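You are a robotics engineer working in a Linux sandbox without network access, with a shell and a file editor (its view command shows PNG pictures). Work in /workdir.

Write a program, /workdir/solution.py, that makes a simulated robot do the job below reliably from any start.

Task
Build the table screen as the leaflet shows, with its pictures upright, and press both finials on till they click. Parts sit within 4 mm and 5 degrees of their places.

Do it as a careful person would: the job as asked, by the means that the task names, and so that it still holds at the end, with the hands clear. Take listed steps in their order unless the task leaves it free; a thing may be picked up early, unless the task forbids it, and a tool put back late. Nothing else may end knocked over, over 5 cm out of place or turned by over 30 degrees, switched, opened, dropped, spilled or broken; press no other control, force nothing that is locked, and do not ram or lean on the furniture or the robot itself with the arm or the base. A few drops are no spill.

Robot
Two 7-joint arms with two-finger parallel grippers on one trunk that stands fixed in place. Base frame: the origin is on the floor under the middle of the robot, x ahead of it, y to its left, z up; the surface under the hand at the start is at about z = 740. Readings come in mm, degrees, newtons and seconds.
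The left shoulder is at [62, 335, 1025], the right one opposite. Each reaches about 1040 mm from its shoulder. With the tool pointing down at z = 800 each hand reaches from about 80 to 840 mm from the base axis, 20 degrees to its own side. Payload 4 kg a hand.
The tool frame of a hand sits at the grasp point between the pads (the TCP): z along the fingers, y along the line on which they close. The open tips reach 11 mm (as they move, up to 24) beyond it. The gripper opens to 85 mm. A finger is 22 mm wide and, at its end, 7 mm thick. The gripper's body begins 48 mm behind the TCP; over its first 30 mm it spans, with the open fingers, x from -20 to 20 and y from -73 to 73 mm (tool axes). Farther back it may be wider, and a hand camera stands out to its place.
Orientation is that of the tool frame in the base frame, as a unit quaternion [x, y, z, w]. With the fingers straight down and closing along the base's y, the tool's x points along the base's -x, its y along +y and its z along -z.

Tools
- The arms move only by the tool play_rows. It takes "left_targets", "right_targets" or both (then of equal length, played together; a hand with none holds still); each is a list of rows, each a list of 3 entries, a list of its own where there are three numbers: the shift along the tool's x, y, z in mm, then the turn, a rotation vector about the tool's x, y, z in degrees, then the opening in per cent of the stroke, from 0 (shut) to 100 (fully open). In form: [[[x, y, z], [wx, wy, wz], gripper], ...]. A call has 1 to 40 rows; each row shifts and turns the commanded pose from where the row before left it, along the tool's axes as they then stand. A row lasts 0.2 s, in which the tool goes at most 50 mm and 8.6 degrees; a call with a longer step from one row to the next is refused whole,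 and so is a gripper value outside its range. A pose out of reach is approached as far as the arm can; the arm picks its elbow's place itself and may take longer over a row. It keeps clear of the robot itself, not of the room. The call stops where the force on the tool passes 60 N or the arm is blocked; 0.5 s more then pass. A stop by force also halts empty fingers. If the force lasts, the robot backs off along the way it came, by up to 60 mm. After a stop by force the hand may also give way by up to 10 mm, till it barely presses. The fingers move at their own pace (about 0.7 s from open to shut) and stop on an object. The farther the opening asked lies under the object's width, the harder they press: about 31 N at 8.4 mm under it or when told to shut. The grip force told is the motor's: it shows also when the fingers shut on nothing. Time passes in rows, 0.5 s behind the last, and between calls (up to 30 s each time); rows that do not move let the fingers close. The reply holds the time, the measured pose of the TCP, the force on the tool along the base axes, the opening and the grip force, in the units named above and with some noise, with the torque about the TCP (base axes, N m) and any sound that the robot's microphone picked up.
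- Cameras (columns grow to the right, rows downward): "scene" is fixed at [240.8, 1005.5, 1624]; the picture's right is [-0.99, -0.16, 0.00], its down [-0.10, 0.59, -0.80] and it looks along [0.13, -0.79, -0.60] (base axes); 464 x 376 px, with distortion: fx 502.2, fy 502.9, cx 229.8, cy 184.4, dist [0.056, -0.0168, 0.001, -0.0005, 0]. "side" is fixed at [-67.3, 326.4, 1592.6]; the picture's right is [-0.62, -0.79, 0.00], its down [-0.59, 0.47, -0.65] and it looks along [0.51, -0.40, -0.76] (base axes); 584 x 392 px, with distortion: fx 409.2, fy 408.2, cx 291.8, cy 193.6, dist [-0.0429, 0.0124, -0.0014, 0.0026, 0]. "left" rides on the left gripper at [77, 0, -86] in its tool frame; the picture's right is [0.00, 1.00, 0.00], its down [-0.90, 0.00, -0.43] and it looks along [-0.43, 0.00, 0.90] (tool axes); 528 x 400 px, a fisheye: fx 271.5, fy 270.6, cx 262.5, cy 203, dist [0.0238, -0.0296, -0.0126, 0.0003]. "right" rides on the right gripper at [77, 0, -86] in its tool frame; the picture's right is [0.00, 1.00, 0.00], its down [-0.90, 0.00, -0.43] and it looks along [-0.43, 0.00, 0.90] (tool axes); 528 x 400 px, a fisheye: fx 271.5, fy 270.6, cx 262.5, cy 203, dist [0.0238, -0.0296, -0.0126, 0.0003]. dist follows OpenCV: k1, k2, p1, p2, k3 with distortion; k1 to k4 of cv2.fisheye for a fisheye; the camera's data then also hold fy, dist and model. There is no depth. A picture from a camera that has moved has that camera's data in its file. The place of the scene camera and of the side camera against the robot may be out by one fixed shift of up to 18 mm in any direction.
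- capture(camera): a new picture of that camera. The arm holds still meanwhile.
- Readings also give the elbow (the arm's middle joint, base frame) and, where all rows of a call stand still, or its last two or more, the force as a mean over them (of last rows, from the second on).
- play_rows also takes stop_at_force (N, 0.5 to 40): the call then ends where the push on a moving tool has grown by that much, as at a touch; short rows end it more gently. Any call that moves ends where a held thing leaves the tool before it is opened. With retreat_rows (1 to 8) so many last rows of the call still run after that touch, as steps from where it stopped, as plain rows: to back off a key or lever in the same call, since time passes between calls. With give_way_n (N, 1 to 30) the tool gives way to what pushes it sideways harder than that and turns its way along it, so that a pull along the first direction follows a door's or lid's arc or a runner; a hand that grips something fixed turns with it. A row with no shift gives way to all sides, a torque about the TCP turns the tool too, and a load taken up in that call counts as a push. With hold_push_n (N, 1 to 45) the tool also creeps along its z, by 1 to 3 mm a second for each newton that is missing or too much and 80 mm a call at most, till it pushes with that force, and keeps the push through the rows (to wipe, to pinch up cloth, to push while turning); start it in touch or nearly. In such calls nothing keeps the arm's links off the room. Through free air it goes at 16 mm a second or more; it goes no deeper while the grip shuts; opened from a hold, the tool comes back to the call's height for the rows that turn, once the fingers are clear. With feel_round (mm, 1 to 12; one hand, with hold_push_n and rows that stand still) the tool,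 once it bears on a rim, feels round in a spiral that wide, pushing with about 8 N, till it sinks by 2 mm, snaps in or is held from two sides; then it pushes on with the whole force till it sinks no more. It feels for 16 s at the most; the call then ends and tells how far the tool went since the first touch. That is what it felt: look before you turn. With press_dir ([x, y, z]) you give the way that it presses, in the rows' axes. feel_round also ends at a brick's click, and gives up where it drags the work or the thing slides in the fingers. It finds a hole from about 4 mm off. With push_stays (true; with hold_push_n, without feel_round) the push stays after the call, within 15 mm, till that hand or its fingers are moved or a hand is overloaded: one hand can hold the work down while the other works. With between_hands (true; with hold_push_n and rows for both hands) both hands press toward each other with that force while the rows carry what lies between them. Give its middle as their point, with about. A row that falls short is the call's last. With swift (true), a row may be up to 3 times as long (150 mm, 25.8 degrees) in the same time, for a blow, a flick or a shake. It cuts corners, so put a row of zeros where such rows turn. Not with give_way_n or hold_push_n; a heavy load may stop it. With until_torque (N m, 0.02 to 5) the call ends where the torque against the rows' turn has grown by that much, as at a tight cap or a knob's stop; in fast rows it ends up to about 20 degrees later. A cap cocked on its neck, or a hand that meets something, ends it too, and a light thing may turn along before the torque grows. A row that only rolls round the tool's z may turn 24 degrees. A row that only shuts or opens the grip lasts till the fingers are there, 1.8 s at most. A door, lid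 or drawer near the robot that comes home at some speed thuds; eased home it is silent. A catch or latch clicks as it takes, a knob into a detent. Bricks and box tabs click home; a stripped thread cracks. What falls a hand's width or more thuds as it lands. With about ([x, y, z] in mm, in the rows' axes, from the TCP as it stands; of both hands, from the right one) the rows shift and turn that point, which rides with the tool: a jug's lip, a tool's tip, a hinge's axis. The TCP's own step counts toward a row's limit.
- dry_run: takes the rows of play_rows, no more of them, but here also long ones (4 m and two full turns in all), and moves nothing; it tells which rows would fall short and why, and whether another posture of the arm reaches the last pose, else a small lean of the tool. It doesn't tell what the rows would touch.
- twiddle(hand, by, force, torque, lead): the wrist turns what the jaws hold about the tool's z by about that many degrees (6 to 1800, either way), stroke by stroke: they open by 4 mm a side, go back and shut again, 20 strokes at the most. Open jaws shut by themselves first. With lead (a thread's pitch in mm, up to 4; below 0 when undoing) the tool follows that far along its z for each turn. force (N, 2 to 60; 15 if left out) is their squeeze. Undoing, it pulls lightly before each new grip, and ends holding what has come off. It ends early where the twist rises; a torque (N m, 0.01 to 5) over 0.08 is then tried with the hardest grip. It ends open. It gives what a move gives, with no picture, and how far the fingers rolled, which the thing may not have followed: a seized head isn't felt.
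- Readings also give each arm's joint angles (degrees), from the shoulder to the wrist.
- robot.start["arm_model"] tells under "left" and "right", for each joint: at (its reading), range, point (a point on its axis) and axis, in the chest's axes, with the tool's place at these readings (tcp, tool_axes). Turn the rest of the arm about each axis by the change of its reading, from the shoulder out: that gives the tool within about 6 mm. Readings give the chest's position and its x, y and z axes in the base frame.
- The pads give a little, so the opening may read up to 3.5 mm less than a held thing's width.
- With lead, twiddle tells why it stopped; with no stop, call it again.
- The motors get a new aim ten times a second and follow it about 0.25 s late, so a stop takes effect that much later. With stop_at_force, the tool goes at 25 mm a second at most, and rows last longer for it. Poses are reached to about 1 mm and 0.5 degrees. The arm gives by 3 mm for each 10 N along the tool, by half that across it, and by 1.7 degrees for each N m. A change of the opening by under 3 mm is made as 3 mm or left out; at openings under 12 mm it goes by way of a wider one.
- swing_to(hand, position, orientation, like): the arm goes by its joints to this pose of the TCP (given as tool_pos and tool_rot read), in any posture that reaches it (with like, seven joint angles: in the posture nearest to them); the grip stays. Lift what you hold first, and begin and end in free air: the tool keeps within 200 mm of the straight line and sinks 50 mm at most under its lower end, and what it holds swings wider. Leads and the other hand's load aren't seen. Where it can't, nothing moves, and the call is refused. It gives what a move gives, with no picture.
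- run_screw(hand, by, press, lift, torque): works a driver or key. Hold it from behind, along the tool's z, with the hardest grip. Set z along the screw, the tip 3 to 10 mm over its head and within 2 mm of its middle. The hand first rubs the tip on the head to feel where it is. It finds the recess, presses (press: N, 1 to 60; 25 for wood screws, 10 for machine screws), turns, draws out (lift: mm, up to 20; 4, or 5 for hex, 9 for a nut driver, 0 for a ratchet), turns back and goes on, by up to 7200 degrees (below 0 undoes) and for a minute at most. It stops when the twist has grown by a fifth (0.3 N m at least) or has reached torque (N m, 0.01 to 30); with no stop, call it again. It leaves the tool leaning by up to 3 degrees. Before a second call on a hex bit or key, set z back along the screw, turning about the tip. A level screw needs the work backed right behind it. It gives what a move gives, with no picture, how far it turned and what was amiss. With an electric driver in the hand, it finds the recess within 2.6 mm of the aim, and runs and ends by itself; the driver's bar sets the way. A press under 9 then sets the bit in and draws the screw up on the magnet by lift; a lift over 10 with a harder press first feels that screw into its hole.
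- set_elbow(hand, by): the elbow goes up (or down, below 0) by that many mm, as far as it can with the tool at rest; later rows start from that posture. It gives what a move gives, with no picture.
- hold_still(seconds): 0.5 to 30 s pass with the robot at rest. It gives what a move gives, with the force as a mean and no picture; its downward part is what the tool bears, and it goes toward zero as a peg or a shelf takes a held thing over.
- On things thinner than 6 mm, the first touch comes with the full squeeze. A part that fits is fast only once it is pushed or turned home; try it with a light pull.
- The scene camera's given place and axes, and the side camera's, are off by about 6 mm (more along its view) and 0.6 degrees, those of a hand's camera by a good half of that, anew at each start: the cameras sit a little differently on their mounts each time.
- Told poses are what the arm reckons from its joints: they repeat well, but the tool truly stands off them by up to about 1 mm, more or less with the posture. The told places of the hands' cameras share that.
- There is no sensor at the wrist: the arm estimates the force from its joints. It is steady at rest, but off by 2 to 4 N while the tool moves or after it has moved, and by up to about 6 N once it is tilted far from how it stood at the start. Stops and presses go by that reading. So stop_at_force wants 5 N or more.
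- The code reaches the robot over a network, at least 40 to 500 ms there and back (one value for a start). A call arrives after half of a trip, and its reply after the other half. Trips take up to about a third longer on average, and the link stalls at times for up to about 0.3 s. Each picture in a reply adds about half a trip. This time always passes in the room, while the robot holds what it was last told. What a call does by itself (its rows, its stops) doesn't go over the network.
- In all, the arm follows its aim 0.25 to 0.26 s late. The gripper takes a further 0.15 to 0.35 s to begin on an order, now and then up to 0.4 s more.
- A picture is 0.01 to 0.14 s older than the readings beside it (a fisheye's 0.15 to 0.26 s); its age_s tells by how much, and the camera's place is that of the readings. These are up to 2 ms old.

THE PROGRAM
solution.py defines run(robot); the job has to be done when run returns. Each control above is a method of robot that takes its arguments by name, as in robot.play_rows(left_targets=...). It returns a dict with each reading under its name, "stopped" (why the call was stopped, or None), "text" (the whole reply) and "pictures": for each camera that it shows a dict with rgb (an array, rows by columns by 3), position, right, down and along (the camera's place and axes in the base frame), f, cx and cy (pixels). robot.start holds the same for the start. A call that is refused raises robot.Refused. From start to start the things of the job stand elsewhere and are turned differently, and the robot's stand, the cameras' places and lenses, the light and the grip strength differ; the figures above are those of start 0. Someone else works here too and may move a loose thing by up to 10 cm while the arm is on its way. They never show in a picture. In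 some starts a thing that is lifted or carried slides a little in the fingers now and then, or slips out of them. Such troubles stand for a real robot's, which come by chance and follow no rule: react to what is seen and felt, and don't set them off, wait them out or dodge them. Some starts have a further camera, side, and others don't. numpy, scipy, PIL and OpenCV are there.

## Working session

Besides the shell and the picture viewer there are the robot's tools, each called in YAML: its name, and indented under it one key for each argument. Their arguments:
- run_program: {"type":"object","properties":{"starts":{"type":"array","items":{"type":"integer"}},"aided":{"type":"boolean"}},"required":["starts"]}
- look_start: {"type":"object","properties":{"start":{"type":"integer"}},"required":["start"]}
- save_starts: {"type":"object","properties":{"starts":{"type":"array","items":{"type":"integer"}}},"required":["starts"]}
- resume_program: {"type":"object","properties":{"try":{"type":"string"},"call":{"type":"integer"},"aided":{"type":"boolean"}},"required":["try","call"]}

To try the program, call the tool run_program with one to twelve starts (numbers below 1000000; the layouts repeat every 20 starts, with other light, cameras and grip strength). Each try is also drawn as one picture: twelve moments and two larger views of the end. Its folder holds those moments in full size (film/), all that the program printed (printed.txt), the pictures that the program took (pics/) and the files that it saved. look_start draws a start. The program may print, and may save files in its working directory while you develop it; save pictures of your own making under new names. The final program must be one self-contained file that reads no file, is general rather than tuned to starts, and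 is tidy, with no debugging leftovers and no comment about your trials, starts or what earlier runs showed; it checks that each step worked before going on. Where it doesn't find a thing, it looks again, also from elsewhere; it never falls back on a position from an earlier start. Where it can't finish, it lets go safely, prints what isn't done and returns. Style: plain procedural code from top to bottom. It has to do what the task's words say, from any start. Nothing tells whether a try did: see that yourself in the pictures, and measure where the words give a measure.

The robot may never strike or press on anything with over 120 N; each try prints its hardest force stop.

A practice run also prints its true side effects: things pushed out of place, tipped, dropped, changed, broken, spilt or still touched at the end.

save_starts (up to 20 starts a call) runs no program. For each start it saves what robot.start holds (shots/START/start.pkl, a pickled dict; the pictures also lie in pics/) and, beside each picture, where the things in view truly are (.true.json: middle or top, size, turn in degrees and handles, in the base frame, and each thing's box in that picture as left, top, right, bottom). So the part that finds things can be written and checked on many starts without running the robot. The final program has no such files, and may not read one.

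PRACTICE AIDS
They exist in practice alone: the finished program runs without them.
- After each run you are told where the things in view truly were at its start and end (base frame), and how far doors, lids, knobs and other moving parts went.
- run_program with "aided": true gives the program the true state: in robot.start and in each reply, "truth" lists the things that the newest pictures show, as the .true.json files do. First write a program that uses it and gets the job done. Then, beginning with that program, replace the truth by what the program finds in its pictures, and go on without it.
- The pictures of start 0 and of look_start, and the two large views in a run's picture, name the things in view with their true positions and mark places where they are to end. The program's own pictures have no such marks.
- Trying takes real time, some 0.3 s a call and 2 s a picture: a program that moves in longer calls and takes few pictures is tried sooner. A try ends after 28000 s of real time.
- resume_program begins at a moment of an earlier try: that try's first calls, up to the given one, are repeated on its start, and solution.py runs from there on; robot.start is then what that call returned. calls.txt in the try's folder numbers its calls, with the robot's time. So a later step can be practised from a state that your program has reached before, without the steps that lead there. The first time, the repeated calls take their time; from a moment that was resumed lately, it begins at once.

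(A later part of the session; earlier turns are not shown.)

run_program:
  starts: [20,22,27,28,29,31,32,34,35,36,38,39]
  aided: true

```text
start 20: the program ran to its end; ended at 950 s after 527 calls; force stops 0; side effects: none; picture: runs/020_start20/film.png
truly, at the start (base frame, mm): screen base middle [389.0, -7.0, 756.0], turned -127.0 degrees; carved brace middle [415.0, -182.0, 789.0], turned -90.0 degrees; carved brace middle [414.0, -244.0, 789.0], turned -90.0 degrees; carved brace middle [414.0, -306.0, 789.0], turned -90.0 degrees; carved brace middle [414.0, -368.0, 789.0], turned -90.0 degrees; grooved post middle [503.0, -225.0, 851.0], turned 180.0 degrees; grooved post middle [502.0, -325.0, 851.0], turned 180.0 degrees; narrow panel middle [466.0, 300.0, 769.0], turned -91.0 degrees; middle rail middle [406.0, 301.0, 756.0], turned -91.0 degrees; plum blossom panel middle [536.0, 298.0, 801.0], turned -91.0 degrees; top rail middle [336.0, 278.0, 767.0], turned 69.0 degrees; brass finial middle [340.0, -290.0, 758.0], turned 74.0 degrees; brass finial middle [539.0, -268.0, 758.0], turned -62.0 degrees; post board middle [433.0, -275.0, 755.0], turned -90.0 degrees; panel board middle [441.0, 300.0, 751.0], turned -91.0 degrees
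truly, at the end (base frame, mm): screen base middle [389.0, -7.0, 756.0], turned -127.0 degrees; carved brace middle [367.0, -91.0, 798.0], turned -127.0 degrees; carved brace middle [314.0, -51.0, 798.0], turned 53.0 degrees; carved brace middle [463.0, 37.0, 798.0], turned -127.0 degrees; carved brace middle [411.0, 77.0, 798.0], turned 53.0 degrees; grooved post middle [341.0, -71.0, 854.0], turned 53.0 degrees; grooved post middle [437.0, 57.0, 854.0], turned -127.0 degrees; narrow panel middle [389.0, -7.0, 793.0], turned -127.0 degrees; middle rail middle [389.0, -8.0, 820.0], turned -127.0 degrees; plum blossom panel middle [389.0, -7.0, 879.0], turned -127.0 degrees; top rail middle [389.0, -7.0, 951.0], turned 53.0 degrees; brass finial middle [339.0, -74.0, 960.0], turned -44.0 degrees; brass finial middle [439.0, 59.0, 960.0], turned -75.0 degrees; panel board middle [441.0, 300.0, 751.0], turned -91.0 degrees; post board middle [433.0, -275.0, 755.0], turned -90.0 degrees
Trying again: the finial has slid in the fingers
The screen is built.
real 1475 cpu 62 sim 949.6

start 22: the program ran to its end; ended at 1017 s after 536 calls; force stops 0; side effects: none; picture: runs/020_start22/film.png
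truly, at the start (base frame, mm): screen base middle [336.0, 67.0, 756.0], turned -164.0 degrees; carved brace middle [428.0, -233.0, 789.0], turned -100.0 degrees; carved brace middle [418.0, -294.0, 789.0], turned -100.0 degrees; carved brace middle [407.0, -355.0, 789.0], turned -100.0 degrees; carved brace middle [396.0, -416.0, 789.0], turned -100.0 degrees; grooved post middle [508.0, -290.0, 851.0], turned 170.0 degrees; grooved post middle [491.0, -389.0, 851.0], turned 170.0 degrees; narrow panel middle [457.0, 332.0, 769.0], turned -89.0 degrees; middle rail middle [397.0, 369.0, 756.0], turned 70.0 degrees; plum blossom panel middle [527.0, 333.0, 801.0], turned -89.0 degrees; top rail middle [332.0, 330.0, 767.0], turned -89.0 degrees; brass finial middle [482.0, -441.0, 758.0], turned 104.0 degrees; brass finial middle [481.0, -244.0, 758.0], turned 160.0 degrees; post board middle [431.0, -327.0, 755.0], turned -100.0 degrees; panel board middle [432.0, 332.0, 751.0], turned -89.0 degrees; screen leaflet middle [750.0, -67.0, 873.0], turned -110.0 degrees
truly, at the end (base frame, mm): screen base middle [336.0, 67.0, 756.0], turned -164.0 degrees; carved brace middle [268.0, 13.0, 798.0], turned -164.0 degrees; carved brace middle [250.0, 77.0, 798.0], turned 16.0 degrees; carved brace middle [422.0, 58.0, 798.0], turned -164.0 degrees; carved brace middle [404.0, 121.0, 798.0], turned 16.0 degrees; grooved post middle [259.0, 45.0, 854.0], turned 16.0 degrees; grooved post middle [413.0, 90.0, 854.0], turned -164.0 degrees; narrow panel middle [337.0, 67.0, 793.0], turned 16.0 degrees; middle rail middle [336.0, 67.0, 820.0], turned -164.0 degrees; plum blossom panel middle [336.0, 67.0, 879.0], turned -164.0 degrees; top rail middle [337.0, 67.0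, 951.0], turned 16.0 degrees; brass finial middle [256.0, 44.0, 960.0], turned -36.0 degrees; brass finial middle [416.0, 91.0, 960.0], turned -67.0 degrees; post board middle [430.0, -328.0, 755.0], turned -100.0 degrees; panel board middle [432.0, 332.0, 751.0], turned -89.0 degrees
The screen is built.
real 1526 cpu 64 sim 1017.0

start 27: the program ran to its end; ended at 1163 s after 584 calls; force stops 0; side effects: none; picture: runs/020_start27/film.png
truly, at the start (base frame, mm): screen base middle [438.0, -20.0, 756.0], turned -63.0 degrees; carved brace middle [477.0, -227.0, 789.0], turned -90.0 degrees; carved brace middle [477.0, -289.0, 789.0], turned -90.0 degrees; carved brace middle [477.0, -351.0, 789.0], turned -90.0 degrees; carved brace middle [477.0, -413.0, 789.0], turned -90.0 degrees; grooved post middle [565.0, -270.0, 851.0], turned -180.0 degrees; grooved post middle [565.0, -370.0, 851.0], turned -180.0 degrees; narrow panel middle [515.0, 345.0, 769.0], turned -100.0 degrees; middle rail middle [456.0, 356.0, 756.0], turned -100.0 degrees; plum blossom panel middle [584.0, 333.0, 801.0], turned -100.0 degrees; top rail middle [411.0, 319.0, 767.0], turned -104.0 degrees; brass finial middle [376.0, -362.0, 758.0], turned -86.0 degrees; brass finial middle [559.0, -211.0, 758.0], turned -28.0 degrees; post board middle [495.0, -320.0, 755.0], turned -90.0 degrees; panel board middle [491.0, 350.0, 751.0], turned -100.0 degrees; screen leaflet middle [794.0, -97.0, 873.0], turned -72.0 degrees
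truly, at the end (base frame, mm): screen base middle [438.0, -20.0, 756.0], turned -63.0 degrees; carved brace middle [503.0, -76.0, 798.0], turned -63.0 degrees; carved brace middle [444.0, -106.0, 798.0], turned 117.0 degrees; carved brace middle [431.0, 66.0, 798.0], turned -63.0 degrees; carved brace middle [372.0, 37.0, 798.0], turned 116.0 degrees; grooved post middle [474.0, -91.0, 854.0], turned 117.0 degrees; grooved post middle [401.0, 52.0, 855.0], turned -63.0 degrees; narrow panel middle [438.0, -20.0, 793.0], turned -63.0 degrees; middle rail middle [437.0, -20.0, 820.0], turned -63.0 degrees; plum blossom panel middle [437.0, -19.0, 879.0], turned -63.0 degrees; top rail middle [437.0, -20.0, 951.0], turned -64.0 degrees; brass finial middle [475.0, -95.0, 960.0], turned -103.0 degrees; brass finial middle [400.0, 55.0, 960.0], turned -100.0 degrees; panel board middle [491.0, 350.0, 751.0], turned -100.0 degrees; post board middle [495.0, -320.0, 755.0], turned -90.0 degrees
Trying again: the middle rail has slid in the fingers
Trying again: the middle rail has slid in the fingers
The screen is built.
real 1797 cpu 82 sim 1162.6

start 28: the program ran to its end; ended at 925 s after 522 calls; force stops 0; side effects: none; picture: runs/020_start28/film.png
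truly, at the start (base frame, mm): screen base middle [389.0, 112.0, 756.0], turned 16.0 degrees; carved brace middle [478.0, -99.0, 789.0], turned -106.0 degrees; carved brace middle [461.0, -159.0, 789.0], turned -106.0 degrees; carved brace middle [443.0, -218.0, 789.0], turned -106.0 degrees; carved brace middle [426.0, -278.0, 789.0], turned -106.0 degrees; grooved post middle [551.0, -165.0, 851.0], turned 164.0 degrees; grooved post middle [523.0, -261.0, 851.0], turned 164.0 degrees; narrow panel middle [520.0, 414.0, 769.0], turned -109.0 degrees; middle rail middle [460.0, 326.0, 756.0], turned 71.0 degrees; plum blossom panel middle [586.0, 391.0, 801.0], turned -109.0 degrees; top rail middle [423.0, 523.0, 767.0], turned -98.0 degrees; brass finial middle [371.0, -149.0, 758.0], turned 161.0 degrees; brass finial middle [397.0, -68.0, 758.0], turned -31.0 degrees; panel board middle [497.0, 423.0, 751.0], turned -109.0 degrees; post board middle [470.0, -194.0, 755.0], turned -106.0 degrees; screen leaflet middle [806.0, 157.0, 873.0], turned -85.0 degrees
truly, at the end (base frame, mm): screen base middle [389.0, 112.0, 756.0], turned 16.0 degrees; carved brace middle [321.0, 58.0, 798.0], turned -164.0 degrees; carved brace middle [303.0, 122.0, 798.0], turned 16.0 degrees; carved brace middle [475.0, 103.0, 798.0], turned -164.0 degrees; carved brace middle [457.0, 167.0, 798.0], turned 16.0 degrees; grooved post middle [312.0, 90.0, 854.0], turned 16.0 degrees; grooved post middle [465.0, 135.0, 855.0], turned -164.0 degrees; narrow panel middle [388.0, 112.0, 793.0], turned 16.0 degrees; middle rail middle [389.0, 112.0, 820.0], turned -164.0 degrees; plum blossom panel middle [389.0, 112.0, 879.0], turned -164.0 degrees; top rail middle [388.0,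 112.0, 951.0], turned -164.0 degrees; brass finial middle [468.0, 135.0, 960.0], turned -65.0 degrees; brass finial middle [309.0, 89.0, 960.0], turned -81.0 degrees; panel board middle [497.0, 423.0, 751.0], turned -109.0 degrees; post board middle [470.0, -194.0, 755.0], turned -106.0 degrees
The screen is built.
real 1536 cpu 61 sim 925.0

start 29: the program ran to its end; ended at 1483 s after 525 calls; force stops 0; side effects: none; picture: runs/020_start29/film.png
truly, at the start (base frame, mm): screen base middle [503.0, 25.0, 756.0], turned -83.0 degrees; carved brace middle [449.0, -180.0, 789.0], turned -99.0 degrees; carved brace middle [439.0, -241.0, 789.0], turned -99.0 degrees; carved brace middle [428.0, -302.0, 789.0], turned -99.0 degrees; carved brace middle [418.0, -363.0, 789.0], turned -99.0 degrees; grooved post middle [529.0, -237.0, 851.0], turned 171.0 degrees; grooved post middle [513.0, -335.0, 851.0], turned 171.0 degrees; narrow panel middle [507.0, 388.0, 769.0], turned -106.0 degrees; middle rail middle [449.0, 405.0, 756.0], turned -106.0 degrees; plum blossom panel middle [574.0, 369.0, 801.0], turned -106.0 degrees; top rail middle [387.0, 424.0, 767.0], turned -106.0 degrees; brass finial middle [603.0, -344.0, 749.0], turned 153.0 degrees; brass finial middle [368.0, -427.0, 749.0], turned 79.0 degrees; screen leaflet middle [771.0, 96.0, 873.0], turned -86.0 degrees; post board middle [452.0, -274.0, 755.0], turned -99.0 degrees; panel board middle [483.0, 395.0, 751.0], turned -106.0 degrees
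truly, at the end (base frame, mm): screen base middle [503.0, 25.0, 756.0], turned -83.0 degrees; carved brace middle [545.0, -50.0, 798.0], turned -83.0 degrees; carved brace middle [479.0, -58.0, 798.0], turned 97.0 degrees; carved brace middle [526.0, 108.0, 798.0], turned -83.0 degrees; carved brace middle [461.0, 101.0, 798.0], turned 97.0 degrees; grooved post middle [512.0, -54.0, 854.0], turned 97.0 degrees; grooved post middle [493.0, 104.0, 854.0], turned -83.0 degrees; narrow panel middle [506.0, 389.0, 769.0], turned -106.0 degrees; middle rail middle [449.0, 405.0, 756.0], turned -106.0 degrees; plum blossom panel middle [574.0, 369.0, 801.0], turned -106.0 degrees; top rail middle [387.0, 424.0, 767.0], turned -106.0 degrees; brass finial middle [603.0, -344.0, 749.0], turned 153.0 degrees; brass finial middle [368.0, -427.0, 749.0], turned 79.0 degrees; panel board middle [483.0, 395.0, 751.0], turned -106.0 degrees; post board middle [452.0, -274.0, 755.0], turned -99.0 degrees
Trying again: the brace has slid in the fingers
Trying again: the brace has slid in the fingers
Trying again: the narrow panel slipped out of the left hand
Trying again: no narrow panel is to be seen
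Trying again: no narrow panel is to be seen
Trying again: no narrow panel is to be seen
Trying again: no narrow panel is to be seen
Trying again: no narrow panel is to be seen
Trying again: no narrow panel is to be seen
Trying again: no narrow panel is to be seen
Trying again: no narrow panel is to be seen
Trying again: no narrow panel is to be seen
Not done: narrow panel, middle rail, plum panel, top rail, finial, finial
real 1805 cpu 98 sim 1483.1

start 31: the program ran to its end; ended at 1202 s after 498 calls; force stops 0; side effects: none; picture: runs/020_start31/film.png
truly, at the start (base frame, mm): screen base middle [464.0, 44.0, 756.0], turned 15.0 degrees; carved brace middle [458.0, -187.0, 789.0], turned -84.0 degrees; carved brace middle [464.0, -249.0, 789.0], turned -84.0 degrees; carved brace middle [471.0, -310.0, 789.0], turned -84.0 degrees; carved brace middle [477.0, -372.0, 789.0], turned -84.0 degrees; grooved post middle [550.0, -220.0, 851.0], turned -174.0 degrees; grooved post middle [560.0, -320.0, 851.0], turned -174.0 degrees; narrow panel middle [515.0, 333.0, 769.0], turned -101.0 degrees; middle rail middle [456.0, 345.0, 756.0], turned -101.0 degrees; plum blossom panel middle [584.0, 320.0, 801.0], turned -101.0 degrees; top rail middle [389.0, 390.0, 767.0], turned -101.0 degrees; brass finial middle [495.0, -94.0, 749.0], turned -67.0 degrees; brass finial middle [601.0, -336.0, 758.0], turned 81.0 degrees; post board middle [486.0, -277.0, 755.0], turned -84.0 degrees; panel board middle [491.0, 338.0, 751.0], turned -101.0 degrees
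truly, at the end (base frame, mm): screen base middle [464.0, 45.0, 756.0], turned 15.0 degrees; carved brace middle [395.0, -8.0, 798.0], turned -165.0 degrees; carved brace middle [378.0, 56.0, 798.0], turned 15.0 degrees; carved brace middle [549.0, 33.0, 798.0], turned -165.0 degrees; carved brace middle [532.0, 97.0, 798.0], turned 15.0 degrees; grooved post middle [386.0, 24.0, 854.0], turned 15.0 degrees; grooved post middle [541.0, 65.0, 854.0], turned -165.0 degrees; narrow panel middle [515.0, 333.0, 769.0], turned -101.0 degrees; middle rail middle [456.0, 345.0, 756.0], turned -101.0 degrees; plum blossom panel middle [584.0, 320.0, 801.0], turned -101.0 degrees; top rail middle [389.0, 390.0, 767.0], turned -101.0 degrees; brass finial middle [495.0, -94.0, 749.0], turned -67.0 degrees; brass finial middle [597.0, -336.0, 758.0], turned 177.0 degrees; panel board middle [491.0, 338.0, 751.0], turned -101.0 degrees; post board middle [486.0, -277.0, 755.0], turned -84.0 degrees
Trying again: the narrow panel slipped out of the left hand
Trying again: no narrow panel is to be seen
Trying again: no narrow panel is to be seen
Trying again: no narrow panel is to be seen
Trying again: no narrow panel is to be seen
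Trying again: no narrow panel is to be seen
Trying again: no narrow panel is to be seen
Trying again: no narrow panel is to be seen
Trying again: no narrow panel is to be seen
Trying again: no narrow panel is to be seen
Not done: narrow panel, middle rail, plum panel, top rail, finial, finial
real 1641 cpu 105 sim 1201.8

start 32: the program ran to its end; ended at 1202 s after 760 calls; force stops 0; side effects: sc crest is still touched; picture: runs/020_start32/film.png
truly, at the start (base frame, mm): screen base middle [454.0, 5.0, 756.0], turned -30.0 degrees; carved brace middle [527.0, -227.0, 789.0], turned -90.0 degrees; carved brace middle [527.0, -289.0, 789.0], turned -90.0 degrees; carved brace middle [527.0, -351.0, 789.0], turned -90.0 degrees; carved brace middle [527.0, -413.0, 789.0], turned -90.0 degrees; grooved post middle [615.0, -270.0, 851.0], turned -180.0 degrees; grooved post middle [615.0, -370.0, 851.0], turned -180.0 degrees; narrow panel middle [571.0, 288.0, 769.0], turned -91.0 degrees; middle rail middle [511.0, 289.0, 756.0], turned -91.0 degrees; plum blossom panel middle [641.0, 287.0, 801.0], turned -91.0 degrees; top rail middle [382.0, 231.0, 751.0], turned 97.0 degrees; brass finial middle [444.0, -208.0, 758.0], turned 165.0 degrees; brass finial middle [411.0, -426.0, 749.0], turned 118.0 degrees; post board middle [545.0, -320.0, 755.0], turned -90.0 degrees; panel board middle [546.0, 288.0, 751.0], turned -91.0 degrees
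truly, at the end (base frame, mm): screen base middle [455.0, 6.0, 756.0], turned -31.0 degrees; carved brace middle [369.0, 19.0, 798.0], turned 150.0 degrees; carved brace middle [403.0, 76.0, 798.0], turned -30.0 degrees; carved brace middle [506.0, -63.0, 798.0], turned 149.0 degrees; carved brace middle [541.0, -6.0, 798.0], turned -31.0 degrees; grooved post middle [386.0, 47.0, 854.0], turned -31.0 degrees; grooved post middle [523.0, -35.0, 854.0], turned 149.0 degrees; narrow panel middle [455.0, 6.0, 793.0], turned -31.0 degrees; middle rail middle [455.0, 7.0, 820.0], turned -31.0 degrees; plum blossom panel middle [455.0, 6.0, 879.0], turned 149.0 degrees; top rail middle [598.0, -251.0, 1346.0], turned -158.0 degrees; brass finial middle [443.0, -212.0, 758.0], turned -101.0 degrees; brass finial middle [411.0, -426.0, 749.0], turned 118.0 degrees; panel board middle [546.0, 288.0, 751.0], turned -91.0 degrees
Trying again: there is no way to take the middle rail
Trying again: the right hand has no clear way out
Trying again: the right hand has no clear way out
Trying again: the right hand has no clear way out
Trying again: the right hand has no clear way out
Trying again: the right hand has no clear way out
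Trying again: the right hand has no clear way out
Trying again: the right hand has no clear way out
Trying again: the right hand has no clear way out
Trying again: the right hand has no clear way out
Trying again: the right hand has no clear way out
While clearing away: there is no room to lay the top rail down
Not done: top rail, finial, finial
real 1891 cpu 119 sim 1108.5

start 34: the program ran to its end; ended at 1097 s after 641 calls; force stops 0; side effects: none; picture: runs/020_start34/film.png
truly, at the start (base frame, mm): screen base middle [525.0, 57.0, 756.0], turned 49.0 degrees; carved brace middle [527.0, -177.0, 789.0], turned -90.0 degrees; carved brace middle [527.0, -239.0, 789.0], turned -90.0 degrees; carved brace middle [527.0, -301.0, 789.0], turned -90.0 degrees; carved brace middle [527.0, -363.0, 789.0], turned -90.0 degrees; grooved post middle [615.0, -220.0, 851.0], turned -180.0 degrees; grooved post middle [615.0, -320.0, 851.0], turned -180.0 degrees; narrow panel middle [565.0, 354.0, 769.0], turned -88.0 degrees; middle rail middle [481.0, 425.0, 756.0], turned 137.0 degrees; plum blossom panel middle [635.0, 356.0, 801.0], turned -88.0 degrees; top rail middle [544.0, 226.0, 765.0], turned -168.0 degrees; brass finial middle [594.0, -405.0, 749.0], turned -122.0 degrees; brass finial middle [452.0, -376.0, 758.0], turned -80.0 degrees; panel board middle [540.0, 354.0, 751.0], turned -88.0 degrees; post board middle [545.0, -270.0, 755.0], turned -90.0 degrees
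truly, at the end (base frame, mm): screen base middle [525.0, 59.0, 756.0], turned 49.0 degrees; carved brace middle [497.0, -23.0, 798.0], turned -131.0 degrees; carved brace middle [447.0, 20.0, 797.0], turned 49.0 degrees; carved brace middle [602.0, 97.0, 798.0], turned -131.0 degrees; carved brace middle [553.0, 141.0, 798.0], turned 49.0 degrees; grooved post middle [472.0, -1.0, 855.0], turned 49.0 degrees; grooved post middle [577.0, 119.0, 855.0], turned -131.0 degrees; narrow panel middle [525.0, 58.0, 793.0], turned -131.0 degrees; middle rail middle [526.0, 59.0, 820.0], turned 49.0 degrees; plum blossom panel middle [525.0, 59.0, 879.0], turned -131.0 degrees; top rail middle [525.0, 58.0, 951.0], turned 49.0 degrees; brass finial middle [580.0, 121.0, 960.0], turned -135.0 degrees; brass finial middle [470.0, -4.0, 960.0], turned -123.0 degrees; post board middle [545.0, -270.0, 755.0], turned -90.0 degrees; panel board middle [540.0, 354.0, 751.0], turned -88.0 degrees
The screen is built.
real 1792 cpu 84 sim 1096.5

start 35: the program ran to its end; ended at 1009 s after 543 calls; force stops 0; side effects: none; picture: runs/020_start35/film.png
truly, at the start (base frame, mm): screen base middle [453.0, 18.0, 756.0], turned -49.0 degrees; carved brace middle [413.0, -195.0, 789.0], turned -95.0 degrees; carved brace middle [407.0, -257.0, 789.0], turned -95.0 degrees; carved brace middle [402.0, -318.0, 789.0], turned -95.0 degrees; carved brace middle [396.0, -380.0, 789.0], turned -95.0 degrees; grooved post middle [497.0, -245.0, 851.0], turned 175.0 degrees; grooved post middle [488.0, -345.0, 851.0], turned 175.0 degrees; narrow panel middle [469.0, 418.0, 769.0], turned -112.0 degrees; middle rail middle [423.0, 371.0, 756.0], turned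 -111.0 degrees; plum blossom panel middle [534.0, 392.0, 801.0], turned -112.0 degrees; top rail middle [313.0, 417.0, 767.0], turned -117.0 degrees; brass finial middle [459.0, -224.0, 758.0], turned 67.0 degrees; brass finial middle [336.0, -119.0, 749.0], turned -127.0 degrees; post board middle [423.0, -289.0, 755.0], turned -95.0 degrees; screen leaflet middle [743.0, 60.0, 873.0], turned -83.0 degrees
truly, at the end (base frame, mm): screen base middle [453.0, 18.0, 756.0], turned -49.0 degrees; carved brace middle [531.0, -20.0, 798.0], turned -49.0 degrees; carved brace middle [481.0, -64.0, 798.0], turned 131.0 degrees; carved brace middle [425.0, 101.0, 798.0], turned -49.0 degrees; carved brace middle [376.0, 57.0, 798.0], turned 131.0 degrees; grooved post middle [506.0, -42.0, 855.0], turned 131.0 degrees; grooved post middle [401.0, 79.0, 855.0], turned -49.0 degrees; narrow panel middle [454.0, 18.0, 793.0], turned -49.0 degrees; middle rail middle [453.0, 19.0, 820.0], turned 131.0 degrees; plum blossom panel middle [453.0, 18.0, 879.0], turned 131.0 degrees; top rail middle [453.0, 18.0, 951.0], turned -49.0 degrees; brass finial middle [398.0, 81.0, 960.0], turned -86.0 degrees; brass finial middle [508.0, -44.0, 960.0], turned 3.0 degrees; panel board middle [446.0, 428.0, 751.0], turned -112.0 degrees; post board middle [423.0, -289.0, 755.0], turned -95.0 degrees
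Trying again: the right hand has no clear way
The screen is built.
real 1514 cpu 72 sim 1008.7

start 36: the program ran to its end; ended at 997 s after 525 calls; force stops 0; side effects: none; picture: runs/020_start36/film.png
truly, at the start (base frame, mm): screen base middle [528.0, -31.0, 756.0], turned -76.0 degrees; carved brace middle [571.0, -227.0, 789.0], turned -92.0 degrees; carved brace middle [568.0, -289.0, 789.0], turned -92.0 degrees; carved brace middle [566.0, -351.0, 789.0], turned -92.0 degrees; carved brace middle [563.0, -413.0, 789.0], turned -92.0 degrees; grooved post middle [658.0, -274.0, 851.0], turned 178.0 degrees; grooved post middle [654.0, -374.0, 851.0], turned 178.0 degrees; narrow panel middle [614.0, 368.0, 769.0], turned -81.0 degrees; middle rail middle [555.0, 358.0, 756.0], turned -81.0 degrees; plum blossom panel middle [683.0, 379.0, 801.0], turned -81.0 degrees; top rail middle [464.0, 420.0, 767.0], turned -72.0 degrees; brass finial middle [694.0, -327.0, 758.0], turned -45.0 degrees; brass finial middle [481.0, -421.0, 758.0], turned -38.0 degrees; post board middle [586.0, -321.0, 755.0], turned -92.0 degrees
truly, at the end (base frame, mm): screen base middle [528.0, -31.0, 756.0], turned -76.0 degrees; carved brace middle [580.0, -101.0, 798.0], turned -76.0 degrees; carved brace middle [516.0, -117.0, 798.0], turned 104.0 degrees; carved brace middle [540.0, 54.0, 798.0], turned -75.0 degrees; carved brace middle [476.0, 38.0, 798.0], turned 104.0 degrees; grooved post middle [548.0, -109.0, 855.0], turned 104.0 degrees; grooved post middle [508.0, 46.0, 855.0], turned -75.0 degrees; narrow panel middle [528.0, -32.0, 793.0], turned -76.0 degrees; middle rail middle [528.0, -32.0, 820.0], turned -76.0 degrees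; plum blossom panel middle [528.0, -32.0, 879.0], turned -76.0 degrees; top rail middle [528.0, -32.0, 951.0], turned -76.0 degrees; brass finial middle [507.0, 49.0, 960.0], turned 172.0 degrees; brass finial middle [549.0, -112.0, 960.0], turned -145.0 degrees; panel board middle [590.0, 364.0, 751.0], turned -81.0 degrees; post board middle [586.0, -321.0, 755.0], turned -92.0 degrees
The screen is built.
real 1478 cpu 62 sim 997.0

start 38: the program ran to its end; ended at 989 s after 570 calls; force stops 0; side effects: none; picture: runs/020_start38/film.png
truly, at the start (base frame, mm): screen base middle [442.0, 5.0, 756.0], turned 9.0 degrees; carved brace middle [530.0, -188.0, 789.0], turned -95.0 degrees; carved brace middle [524.0, -250.0, 789.0], turned -95.0 degrees; carved brace middle [519.0, -312.0, 789.0], turned -95.0 degrees; carved brace middle [513.0, -373.0, 789.0], turned -95.0 degrees; grooved post middle [614.0, -239.0, 851.0], turned 175.0 degrees; grooved post middle [605.0, -339.0, 851.0], turned 175.0 degrees; narrow panel middle [551.0, 325.0, 769.0], turned -107.0 degrees; middle rail middle [493.0, 342.0, 756.0], turned -107.0 degrees; plum blossom panel middle [617.0, 304.0, 801.0], turned -107.0 degrees; top rail middle [424.0, 394.0, 767.0], turned 44.0 degrees; brass finial middle [675.0, -130.0, 749.0], turned -122.0 degrees; brass finial middle [648.0, -283.0, 758.0], turned 102.0 degrees; post board middle [540.0, -282.0, 755.0], turned -95.0 degrees; panel board middle [527.0, 332.0, 751.0], turned -107.0 degrees; screen leaflet middle [868.0, 28.0, 873.0], turned -98.0 degrees
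truly, at the end (base frame, mm): screen base middle [442.0, 5.0, 756.0], turned 9.0 degrees; carved brace middle [369.0, -41.0, 798.0], turned -171.0 degrees; carved brace middle [358.0, 25.0, 798.0], turned 9.0 degrees; carved brace middle [527.0, -15.0, 798.0], turned -171.0 degrees; carved brace middle [516.0, 50.0, 798.0], turned 9.0 degrees; grooved post middle [364.0, -8.0, 855.0], turned 9.0 degrees; grooved post middle [521.0, 18.0, 855.0], turned -171.0 degrees; narrow panel middle [443.0, 5.0, 793.0], turned 9.0 degrees; middle rail middle [442.0, 5.0, 820.0], turned 9.0 degrees; plum blossom panel middle [442.0, 5.0, 879.0], turned -171.0 degrees; top rail middle [442.0, 4.0, 951.0], turned 9.0 degrees; brass finial middle [360.0, -8.0, 960.0], turned 3.0 degrees; brass finial middle [525.0, 18.0, 960.0], turned -89.0 degrees; panel board middle [526.0, 332.0, 751.0], turned -107.0 degrees; post board middle [540.0, -283.0, 755.0], turned -95.0 degrees
The screen is built.
real 1539 cpu 70 sim 989.0

start 39: the program ran to its end; ended at 1092 s after 510 calls; force stops 0; side effects: none; picture: runs/020_start39/film.png
truly, at the start (base frame, mm): screen base middle [387.0, -110.0, 756.0], turned 121.0 degrees; carved brace middle [450.0, -301.0, 789.0], turned -88.0 degrees; carved brace middle [452.0, -363.0, 789.0], turned -88.0 degrees; carved brace middle [454.0, -425.0, 789.0], turned -88.0 degrees; carved brace middle [456.0, -487.0, 789.0], turned -88.0 degrees; grooved post middle [540.0, -341.0, 851.0], turned -178.0 degrees; grooved post middle [543.0, -441.0, 851.0], turned -178.0 degrees; narrow panel middle [521.0, 275.0, 769.0], turned -87.0 degrees; middle rail middle [507.0, 150.0, 755.0], turned 167.0 degrees;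 plum blossom panel middle [591.0, 278.0, 801.0], turned -87.0 degrees; top rail middle [396.0, 268.0, 767.0], turned -87.0 degrees; brass finial middle [568.0, -281.0, 758.0], turned 102.0 degrees; brass finial middle [348.0, -235.0, 749.0], turned -53.0 degrees; post board middle [472.0, -393.0, 755.0], turned -88.0 degrees; screen leaflet middle [776.0, -123.0, 873.0], turned -85.0 degrees; panel board middle [496.0, 273.0, 751.0], turned -87.0 degrees
truly, at the end (base frame, mm): screen base middle [387.0, -110.0, 756.0], turned 121.0 degrees; carved brace middle [318.0, -58.0, 798.0], turned 121.0 degrees; carved brace middle [375.0, -24.0, 798.0], turned -59.0 degrees; carved brace middle [399.0, -195.0, 798.0], turned 121.0 degrees; carved brace middle [456.0, -161.0, 798.0], turned -59.0 degrees; grooved post middle [346.0, -41.0, 855.0], turned -59.0 degrees; grooved post middle [428.0, -178.0, 855.0], turned 121.0 degrees; narrow panel middle [387.0, -110.0, 793.0], turned -59.0 degrees; middle rail middle [387.0, -110.0, 820.0], turned 121.0 degrees; plum blossom panel middle [387.0, -109.0, 879.0], turned 121.0 degrees; top rail middle [387.0, -109.0, 951.0], turned 121.0 degrees; brass finial middle [429.0, -181.0, 960.0], turned -52.0 degrees; brass finial middle [344.0, -38.0, 960.0], turned -39.0 degrees; post board middle [472.0, -393.0, 755.0], turned -88.0 degrees; panel board middle [496.0, 273.0, 751.0], turned -87.0 degrees
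The screen is built.
real 1600 cpu 66 sim 1091.9
```

```bash
cd /workdir; for r in 29 31; do echo == $r; grep -n -B6 -A6 "slipped" runs/020_start$r/notes.txt | cut -c1-260 | head -30; done
```

```text
== 29
45-[266 t620] meas r post 1.0 0.81 d [-0.2 -0.2  0.2  0.1 -0.1  0. ] E[ 0.9 -0.2  0.3] y-0.1 t0.2/0 | base E[ 0.4  0.3 -0. ] y-0.2 t0.0/0 p[-0.1  0. ]
46-[271 t627] meas r post 1.0 0.72 d [-0.1  0.1  0.1 -0.2  0.2 -0. ] E[ 0.4  0.4 -0.4] y-0.1 t0.3/0 | base E[0.5 0.1 0.1] y-0.2 t0.0/0 p[-0.1 -0.1]
47-[278 t640] seat r post 0.0 0.77 d [-0.4 -0.   0.1  0.3  0.   0. ] E[1.  0.7 0.4] y-0.2 t0.0/0 | base E[0.5 0.2 0.5] y-0.2 t0.0/0 p[ 0. -0.] p[ 0. -0.]
48-[282 t657] close l narrow panel [0.35 0.09] 0.94 d [ 0.3 -0.1 -0.  -0.   0.   0.1] E[-0.3  1.2  0. ] y-0.3 t0.0/0 
49-[286 t666] grip l narrow panel 5.5 cost 1.0
50-[287 t668] stop: stopped in row 8 (left hand): the held thing left the tool; the commanded pose is now the measured one ['stopped in row 8 (left hand): the held thing left the tool; the commanded pose is now the measured one'] [[-0.1, 0.9, -0.1], [-0.1, -0.
51:[287 t668] fit_part TROUBLE the narrow panel slipped out of the left hand
52-[315 t752] survey [('base', 0), ('brace', 0.84), ('brace', 0.78), ('brace', 0.77), ('brace', 0.86), ('post', 0.85), ('post', 0.82), ('leaflet', 0.82), ('post boa', 0.79), ('panel bo', 0.77), ('plum pan', 0.87), ('top rail', 0.65), ('middle r', 0.75), ('fini
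53-[315 t752] fit_part TROUBLE no narrow panel is to be seen
54-[341 t827] survey [('base', 0), ('brace', 0.84), ('brace', 0.78), ('brace', 0.77), ('brace', 0.86), ('post', 0.85), ('post', 0.82), ('leaflet', 0.78), ('post boa', 0.77), ('panel bo', 0.74), ('plum pan', 0.79), ('top rail', 0.64), ('middle r', 0.82), ('fini
55-[341 t827] fit_part TROUBLE no narrow panel is to be seen
56-[367 t929] survey [('base', 0), ('brace', 0.84), ('brace', 0.78), ('brace', 0.77), ('brace', 0.86), ('post', 0.85), ('post', 0.82), ('leaflet', 0.77), ('post boa', 0.81), ('panel bo', 0.8), ('plum pan', 0.88), ('top rail', 0.64), ('middle r', 0.83), ('finia
57-[367 t929] fit_part TROUBLE no narrow panel is to be seen
== 31
40-[239 t442] meas r post 1.0 0.75 d [-0.3 -0.4  0.8  0.3  0.1  0. ] E[ 0.4 -0.4  1.4] y-0.0 t0.2/0 | base E[ 0.1 -1.1  0.8] y-0.1 t0.1/0 p[-0.  -0.3]
41-[244 t447] meas r post 1.0 0.75 d [-0.1  0.2  0.3  0.1  0.1 -0. ] E[ 0.7 -1.   1.5] y-0.0 t0.2/0 | base E[ 0.2 -1.4  0.8] y-0.1 t0.1/0 p[-0.1 -0.3]
42-[251 t458] seat r post 0.0 0.76 d [ 0.1 -0.4 -1.8 -0.2  0.1 -0. ] E[ 0.4 -0.9  0.7] y-0.1 t0.1/0 | base E[ 0.  -1.4  0.8] y-0.1 t0.1/0 p[0. 0.] p[ 0. -0.]
43-[255 t469] close l narrow panel [0.83 0.12] 0.93 d [ 0.8 -0.2  0.  -0.  -0.  -0.1] E[-0.2  0.5  0. ] y0.2 t0.0/0 
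44-[259 t476] grip l narrow panel 5.6 cost 1.0
45-[260 t478] stop: stopped in row 10 (left hand): the held thing left the tool; the commanded pose is now the measured one ['stopped in row 10 (left hand): the held thing left the tool; the commanded pose is now the measured one'] [[-0.4, -0.3, -0.4], [-0.4, 
46:[260 t478] fit_part TROUBLE the narrow panel slipped out of the left hand
47-[288 t550] survey [('base', 0), ('brace', 0.86), ('brace', 0.88), ('brace', 0.89), ('brace', 0.89), ('post', 0.82), ('post', 0.83), ('leaflet', 0.88), ('post boa', 0.9), ('panel bo', 0.75), ('plum pan', 0.87), ('top rail', 0.76), ('middle r', 0.78), ('finia
48-[288 t550] fit_part TROUBLE no narrow panel is to be seen
49-[314 t616] survey [('base', 0), ('brace', 0.86), ('brace', 0.88), ('brace', 0.89), ('brace', 0.89), ('post', 0.82), ('post', 0.83), ('leaflet', 0.84), ('post boa', 0.87), ('panel bo', 0.71), ('plum pan', 0.79), ('top rail', 0.73), ('middle r', 0.75), ('fini
50-[314 t616] fit_part TROUBLE no narrow panel is to be seen
51-[340 t707] survey [('base', 0), ('brace', 0.86), ('brace', 0.88), ('brace', 0.89), ('brace', 0.89), ('post', 0.82), ('post', 0.83), ('leaflet', 0.73), ('post boa', 0.87), ('panel bo', 0.76), ('plum pan', 0.88), ('top rail', 0.73), ('middle r', 0.77), ('fini
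52-[340 t707] fit_part TROUBLE no narrow panel is to be seen
```

```bash
cd /workdir && grep -v "meas\|seat " runs/020_start32/notes.txt | cut -c1-240 | sed -n 14,60p
```

```text
[112 t222] stop: stopped in row 9 (right hand): the force on the tool changed by as much as was asked; the commanded pose now lies on the row's line, as far along as the tool got ["stopped in row 9 (right hand): the force on the tool change
[118 t230] stop: stopped in row 9 (right hand): the force on the tool changed by as much as was asked; the commanded pose now lies on the row's line, as far along as the tool got ["stopped in row 9 (right hand): the force on the tool change
[124 t238] stop: stopped in row 9 (right hand): the force on the tool changed by as much as was asked; the commanded pose now lies on the row's line, as far along as the tool got ["stopped in row 9 (right hand): the force on the tool change
[144 t265] close r brace [0.41 0.55] 0.81 d [ 0.4  0.2 -0.   0.   0.  -0.6] E[1.2 1.  0.7] y0.2 t0.0/0 
[148 t273] grip r brace 9.9 cost 1.0
[177 t323] close r brace [0.5  0.04] 0.81 d [-0.4 -0.2 -0.  -0.   0.   0. ] E[0.6 0.5 0.6] y-0.1 t0.0/0 
[181 t331] grip r brace 9.9 cost 0.0
[218 t392] close r brace [0.24 0.17] 0.86 d [-0.2  0.2 -0.   0.   0.   0.2] E[1.2 1.  0.6] y0.5 t0.0/0 
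[222 t400] grip r brace 9.9 cost 0.0
[256 t472] close r post [0.13 1.21] 0.83 d [ 0.1 -0.  -0.   0.   0.   1.2] E[1.1 0.4 0.4] y0.0 t0.0/0 
[260 t480] grip r post 20.0 cost 0.0
[296 t543] close r post [0.28 0.58] 0.78 d [ 0.2 -0.2 -0.   0.  -0.   0.6] E[1.3 1.  0.4] y0.4 t0.0/0 
[300 t550] grip r post 20.0 cost 0.0
[337 t618] close l narrow panel [0.62 0.16] 0.76 d [ 0.6 -0.2  0.   0.  -0.  -0.2] E[ 0.4 -0.1 -0. ] y0.4 t0.0/0 
[341 t626] grip l narrow panel 5.5 cost 1.0
[369 t696] around - middle rail 0.0 0.92 d [ 0.  0.  0.  0. -0. -0.] E[ -73.  -287.4   -7.1] y61.2 t1.5/0 
[369 t696] fit_part TROUBLE there is no way to take the middle rail
[399 t783] survey [('base', 0), ('brace', 0.87), ('brace', 0.85), ('brace', 0.88), ('brace', 0.9), ('post', 0.82), ('post', 0.88), ('narrow p', 0.85), ('leaflet', 0.85), ('post boa', 0.89), ('panel bo', 0.87), ('plum pan', 0.86), ('top rail
[408 t808] around - middle rail 0.0 0.87 d [-0.1 -0.2  0.  -0.  -0.  -0.1] E[-0.2 -0.6 -0.2] y0.4 t0.0/0 
[412 t816] close l middle rail [0.38 0.06] 0.83 d [ 0.  -0.4  0.   0.  -0.   0.1] E[ 0.2 -0.6 -0.2] y0.4 t0.0/0 
[416 t824] grip l middle rail 16.7 cost 2.0
[448 t893] close l plum panel [1.35 0.01] 0.93 d [-1.2  0.7 -0.  -0.   0.  -0. ] E[-0.2 -0.6  0. ] y0.4 t0.0/0 
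[452 t901] grip l plum panel 5.5 cost 0.0
[488 t973] around - top rail 0.0 0.67 d [-78.6   0.4  28.5  -0.9  -0.1  -0.1] E[ 0.2 -0.1  0.3] y-0.0 t90.3/90 
[492 t992] close l top rail [1.05 0.19] 0.81 d [-0.9 -0.  -0.6  0.  -0.2  0. ] E[0.7 0.8 0.3] y-0.2 t90.3/90 
[496 t1000] grip l top rail 12.1 cost 15.0
[513 t1036] grip r top rail 22.0 cost 0.0
[516 t1042] HAND OVER True
[518 t1045] REFUSED swing_to it found no way there; nothing moved
[519 t1045] REFUSED swing_to it found no way there; nothing moved
[520 t1045] REFUSED swing_to it found no way there; nothing moved
[522 t1060] REFUSED swing_to it found no way there; nothing moved
[523 t1060] REFUSED swing_to it found no way there; nothing moved
[524 t1060] REFUSED swing_to it found no way there; nothing moved
[526 t1068] REFUSED swing_to it found no way there; nothing moved
[527 t1068] REFUSED swing_to it found no way there; nothing moved
[528 t1068] REFUSED swing_to it found no way there; nothing moved
[529 t1068] REFUSED swing_to it found no way there; nothing moved
[530 t1068] REFUSED swing_to it found no way there; nothing moved
[531 t1068] REFUSED swing_to it found no way there; nothing moved
[532 t1068] REFUSED swing_to it found no way there; nothing moved
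[533 t1068] REFUSED swing_to it found no way there; nothing moved
[535 t1073] REFUSED swing_to it found no way there; nothing moved
[536 t1073] REFUSED swing_to it found no way there; nothing moved
[537 t1073] REFUSED swing_to it found no way there; nothing moved
[539 t1076] REFUSED swing_to it found no way there; nothing moved
[540 t1076] REFUSED swing_to it found no way there; nothing moved
```

```bash
cd /workdir && python3 tools/calls.py runs/020_start32 505 545 230; python3 tools/calls.py runs/020_start29 283 288 330
```

```text
505 capture right
506 capture left
507 play_ r 1028.0 2r [-1.4 -0.3 18.5] [-0.6 -0.2  0.1] g40 {'stop_at_force': 10} -> [594.1  73.2 892.6] F [ 1.3 -0.2  1.5] w 34.3 0.0 q [  26   65   25   44  116  -93 -154] 
508 hold_still 1029.3 [(12.1, [-1.5, -1.0, 0.4]), (34.3, [1.6, -0.2, 1.4])]
509 capture right
510 capture left
511 play_ r 1032.1 4r [ 0.3 -0.3 24.9] [-0.2  0.1  0.1] g40 {'stop_at_force': 10} -> [584.7  89.1 875.9] F [ 1.3 -0.5  0.3] w 34.3 0.0 q [  28   66   25   46  115  -91 -153] 
512 play_ r 1034.3 7r [ 0.  0. 20.] [0. 0. 0.] g40 {'stop_at_force': 8} -> [577.6 100.7 861.5] F [ 0.9 -0.4  1.5] w 34.3 0.0 q [  30   66   24   48  115  -89 -152] 
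513 play_ r 1035.9 1r [0 0 0] [0 0 0] g0  -> [577.9 100.6 861.7] F [0.7 0.  1.7] w 22.0 34.6 q [  30   66   24   48  115  -89 -152] 
514 play_ l 1037.3 1r [0 0 0] [0 0 0] g28  -> [620.6 156.6 858.7] F [-1.7 -1.   0.8] w 24.0 0.0 q [  -4   42   -3  105  -78   37 -140] 
515 play_ l 1040.8 9r [  0.   0. -65.] [0. 0. 0.] g28 {'stop_at_force': 10} -> [597.  196.6 904.4] F [-1.2 -2.4 -1.4] w 24.0 0.1 q [  -8   34    0  108  -71   43 -145] 
516 play_ l 1042.4 4r [  0.   0. -50.] [0. 0. 0.] g28  -> [579.5 226.6 939.9] F [-0.8 -0.8 -0.7] w 24.0 0.2 q [ -10   29    2  108  -66   49 -149] 
517 play_ r 1044.7 6r [  -0.4 -122.2 -125.3] [0. 0. 0.] g0  -> [ 577.5  100.7 1036.4] F [ 1.4  0.  -0.3] w 22.0 35.1 q [  27   59   26   30  114 -104 -172] 
518 swing_to ('refused', 'it found no way there; nothing moved')
519 swing_to ('refused', 'it found no way there; nothing moved')
520 swing_to ('refused', 'it found no way there; nothing moved')
521 swing l 1060.0 [-22.2  11.8   0.   83.1   0.   85.  102.3] -> [ 430.5  479.7 1100.2] F [-1.  -1.3 -1.5] w 24.0 0.0 q [-22  12   0  83   0  85 102] 
522 swing_to ('refused', 'it found no way there; nothing moved')
523 swing_to ('refused', 'it found no way there; nothing moved')
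524 swing_to ('refused', 'it found no way there; nothing moved')
525 swing r 1067.6 [  25.2   45.    25.5   45.7   85.4  -56.8 -107.3] -> [ 781.6  110.  1276.4] F [ 4.5  1.8 -0.9] w 22.0 35.3 q [  24   45   23   46   87  -56 -107] 
526 swing_to ('refused', 'it found no way there; nothing moved')
527 swing_to ('refused', 'it found no way there; nothing moved')
528 swing_to ('refused', 'it found no way there; nothing moved')
529 swing_to ('refused', 'it found no way there; nothing moved')
530 swing_to ('refused', 'it found no way there; nothing moved')
531 swing_to ('refused', 'it found no way there; nothing moved')
532 swing_to ('refused', 'it found no way there; nothing moved')
533 swing_to ('refused', 'it found no way there; nothing moved')
534 play_ r 1072.8 3r [  0.   0. -60.] [0. 0. 0.] g0  -> [ 754.4   57.3 1286.9] F [ 4.   2.9 -0.2] w 22.0 34.9 q [  23   38   24   57   85  -61 -101] 
535 swing_to ('refused', 'it found no way there; nothing moved')
536 swing_to ('refused', 'it found no way there; nothing moved')
537 swing_to ('refused', 'it found no way there; nothing moved')
538 play_ r 1075.5 2r [  0.   0. -60.] [0. 0. 0.] g0  -> [ 727.4    4.5 1297.3] F [ 3.   1.3 -0.1] w 22.0 35.2 q [ 19  32  24  65  86 -65 -97] 
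539 swing_to ('refused', 'it found no way there; nothing moved')
540 swing_to ('refused', 'it found no way there; nothing moved')
541 swing_to ('refused', 'it found no way there; nothing moved')
542 swing_to ('refused', 'it found no way there; nothing moved')
543 swing_to ('refused', 'it found no way there; nothing moved')
544 play_ r 1079.1 2r [  0.   0. -60.] [0. 0. 0.] g0  -> [ 700.9  -48.5 1307.8] F [4.3 2.2 0.6] w 22.0 34.5 q [ 15  28  25  71  87 -70 -95] 
545 swing_to ('refused', 'it found no way there; nothing moved')
283 play_ l 659.1 2r [-0.9  0.3 10.2] [ 0.   0.  -0.1] g26  -> [509.1 398.4 851.7] F [-0.6 -1.   0. ] w 21.8 0.1 q [-14  35   0  97  -9  52 125] 
284 play_ l 661.5 5r [ 0.  0. 35.] [0. 0. 0.] g26 {'stop_at_force': 10} -> [507.7 393.9 816.9] F [-1.4  0.9  1.5] w 21.8 0.0 q [-14  38  -1  99  -9  47 126] 
285 play_ l 663.9 7r [ 0.  0. 20.] [0. 0. 0.] g26 {'stop_at_force': 8} -> [506.9 391.  797.1] F [-0.3  1.9  0. ] w 21.8 0.1 q [-13  40   0 100 -10  44 126] 
286 play_ l 665.5 1r [0 0 0] [0 0 0] g0  -> [507.1 391.  797.4] F [-0.2  1.8  0.1] w 5.5 23.5 q [-13  40   0 100 -10  44 126] 
287 play_ l 667.8 11r [  7.6   0.  -54.4] [0. 0. 0.] g0 {'stop_at_force': 20} -> [507.1 390.9 833.7] F [-0.1  0.9 -0.1] w 0.0 19.2 q [-13  36   0  99  -9  49 125] ['stopped in row 8 (left hand): the held thing left the tool; the commanded pose is now the measured one']
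288 swing l 670.8 [-22.2  11.8   0.   83.1  -0.   85.1 102.3] -> [ 429.4  479.1 1100.5] F [-0.6  0.1  0.3] w 0.0 18.4 q [-21  12   1  83   0  85 103] 
```

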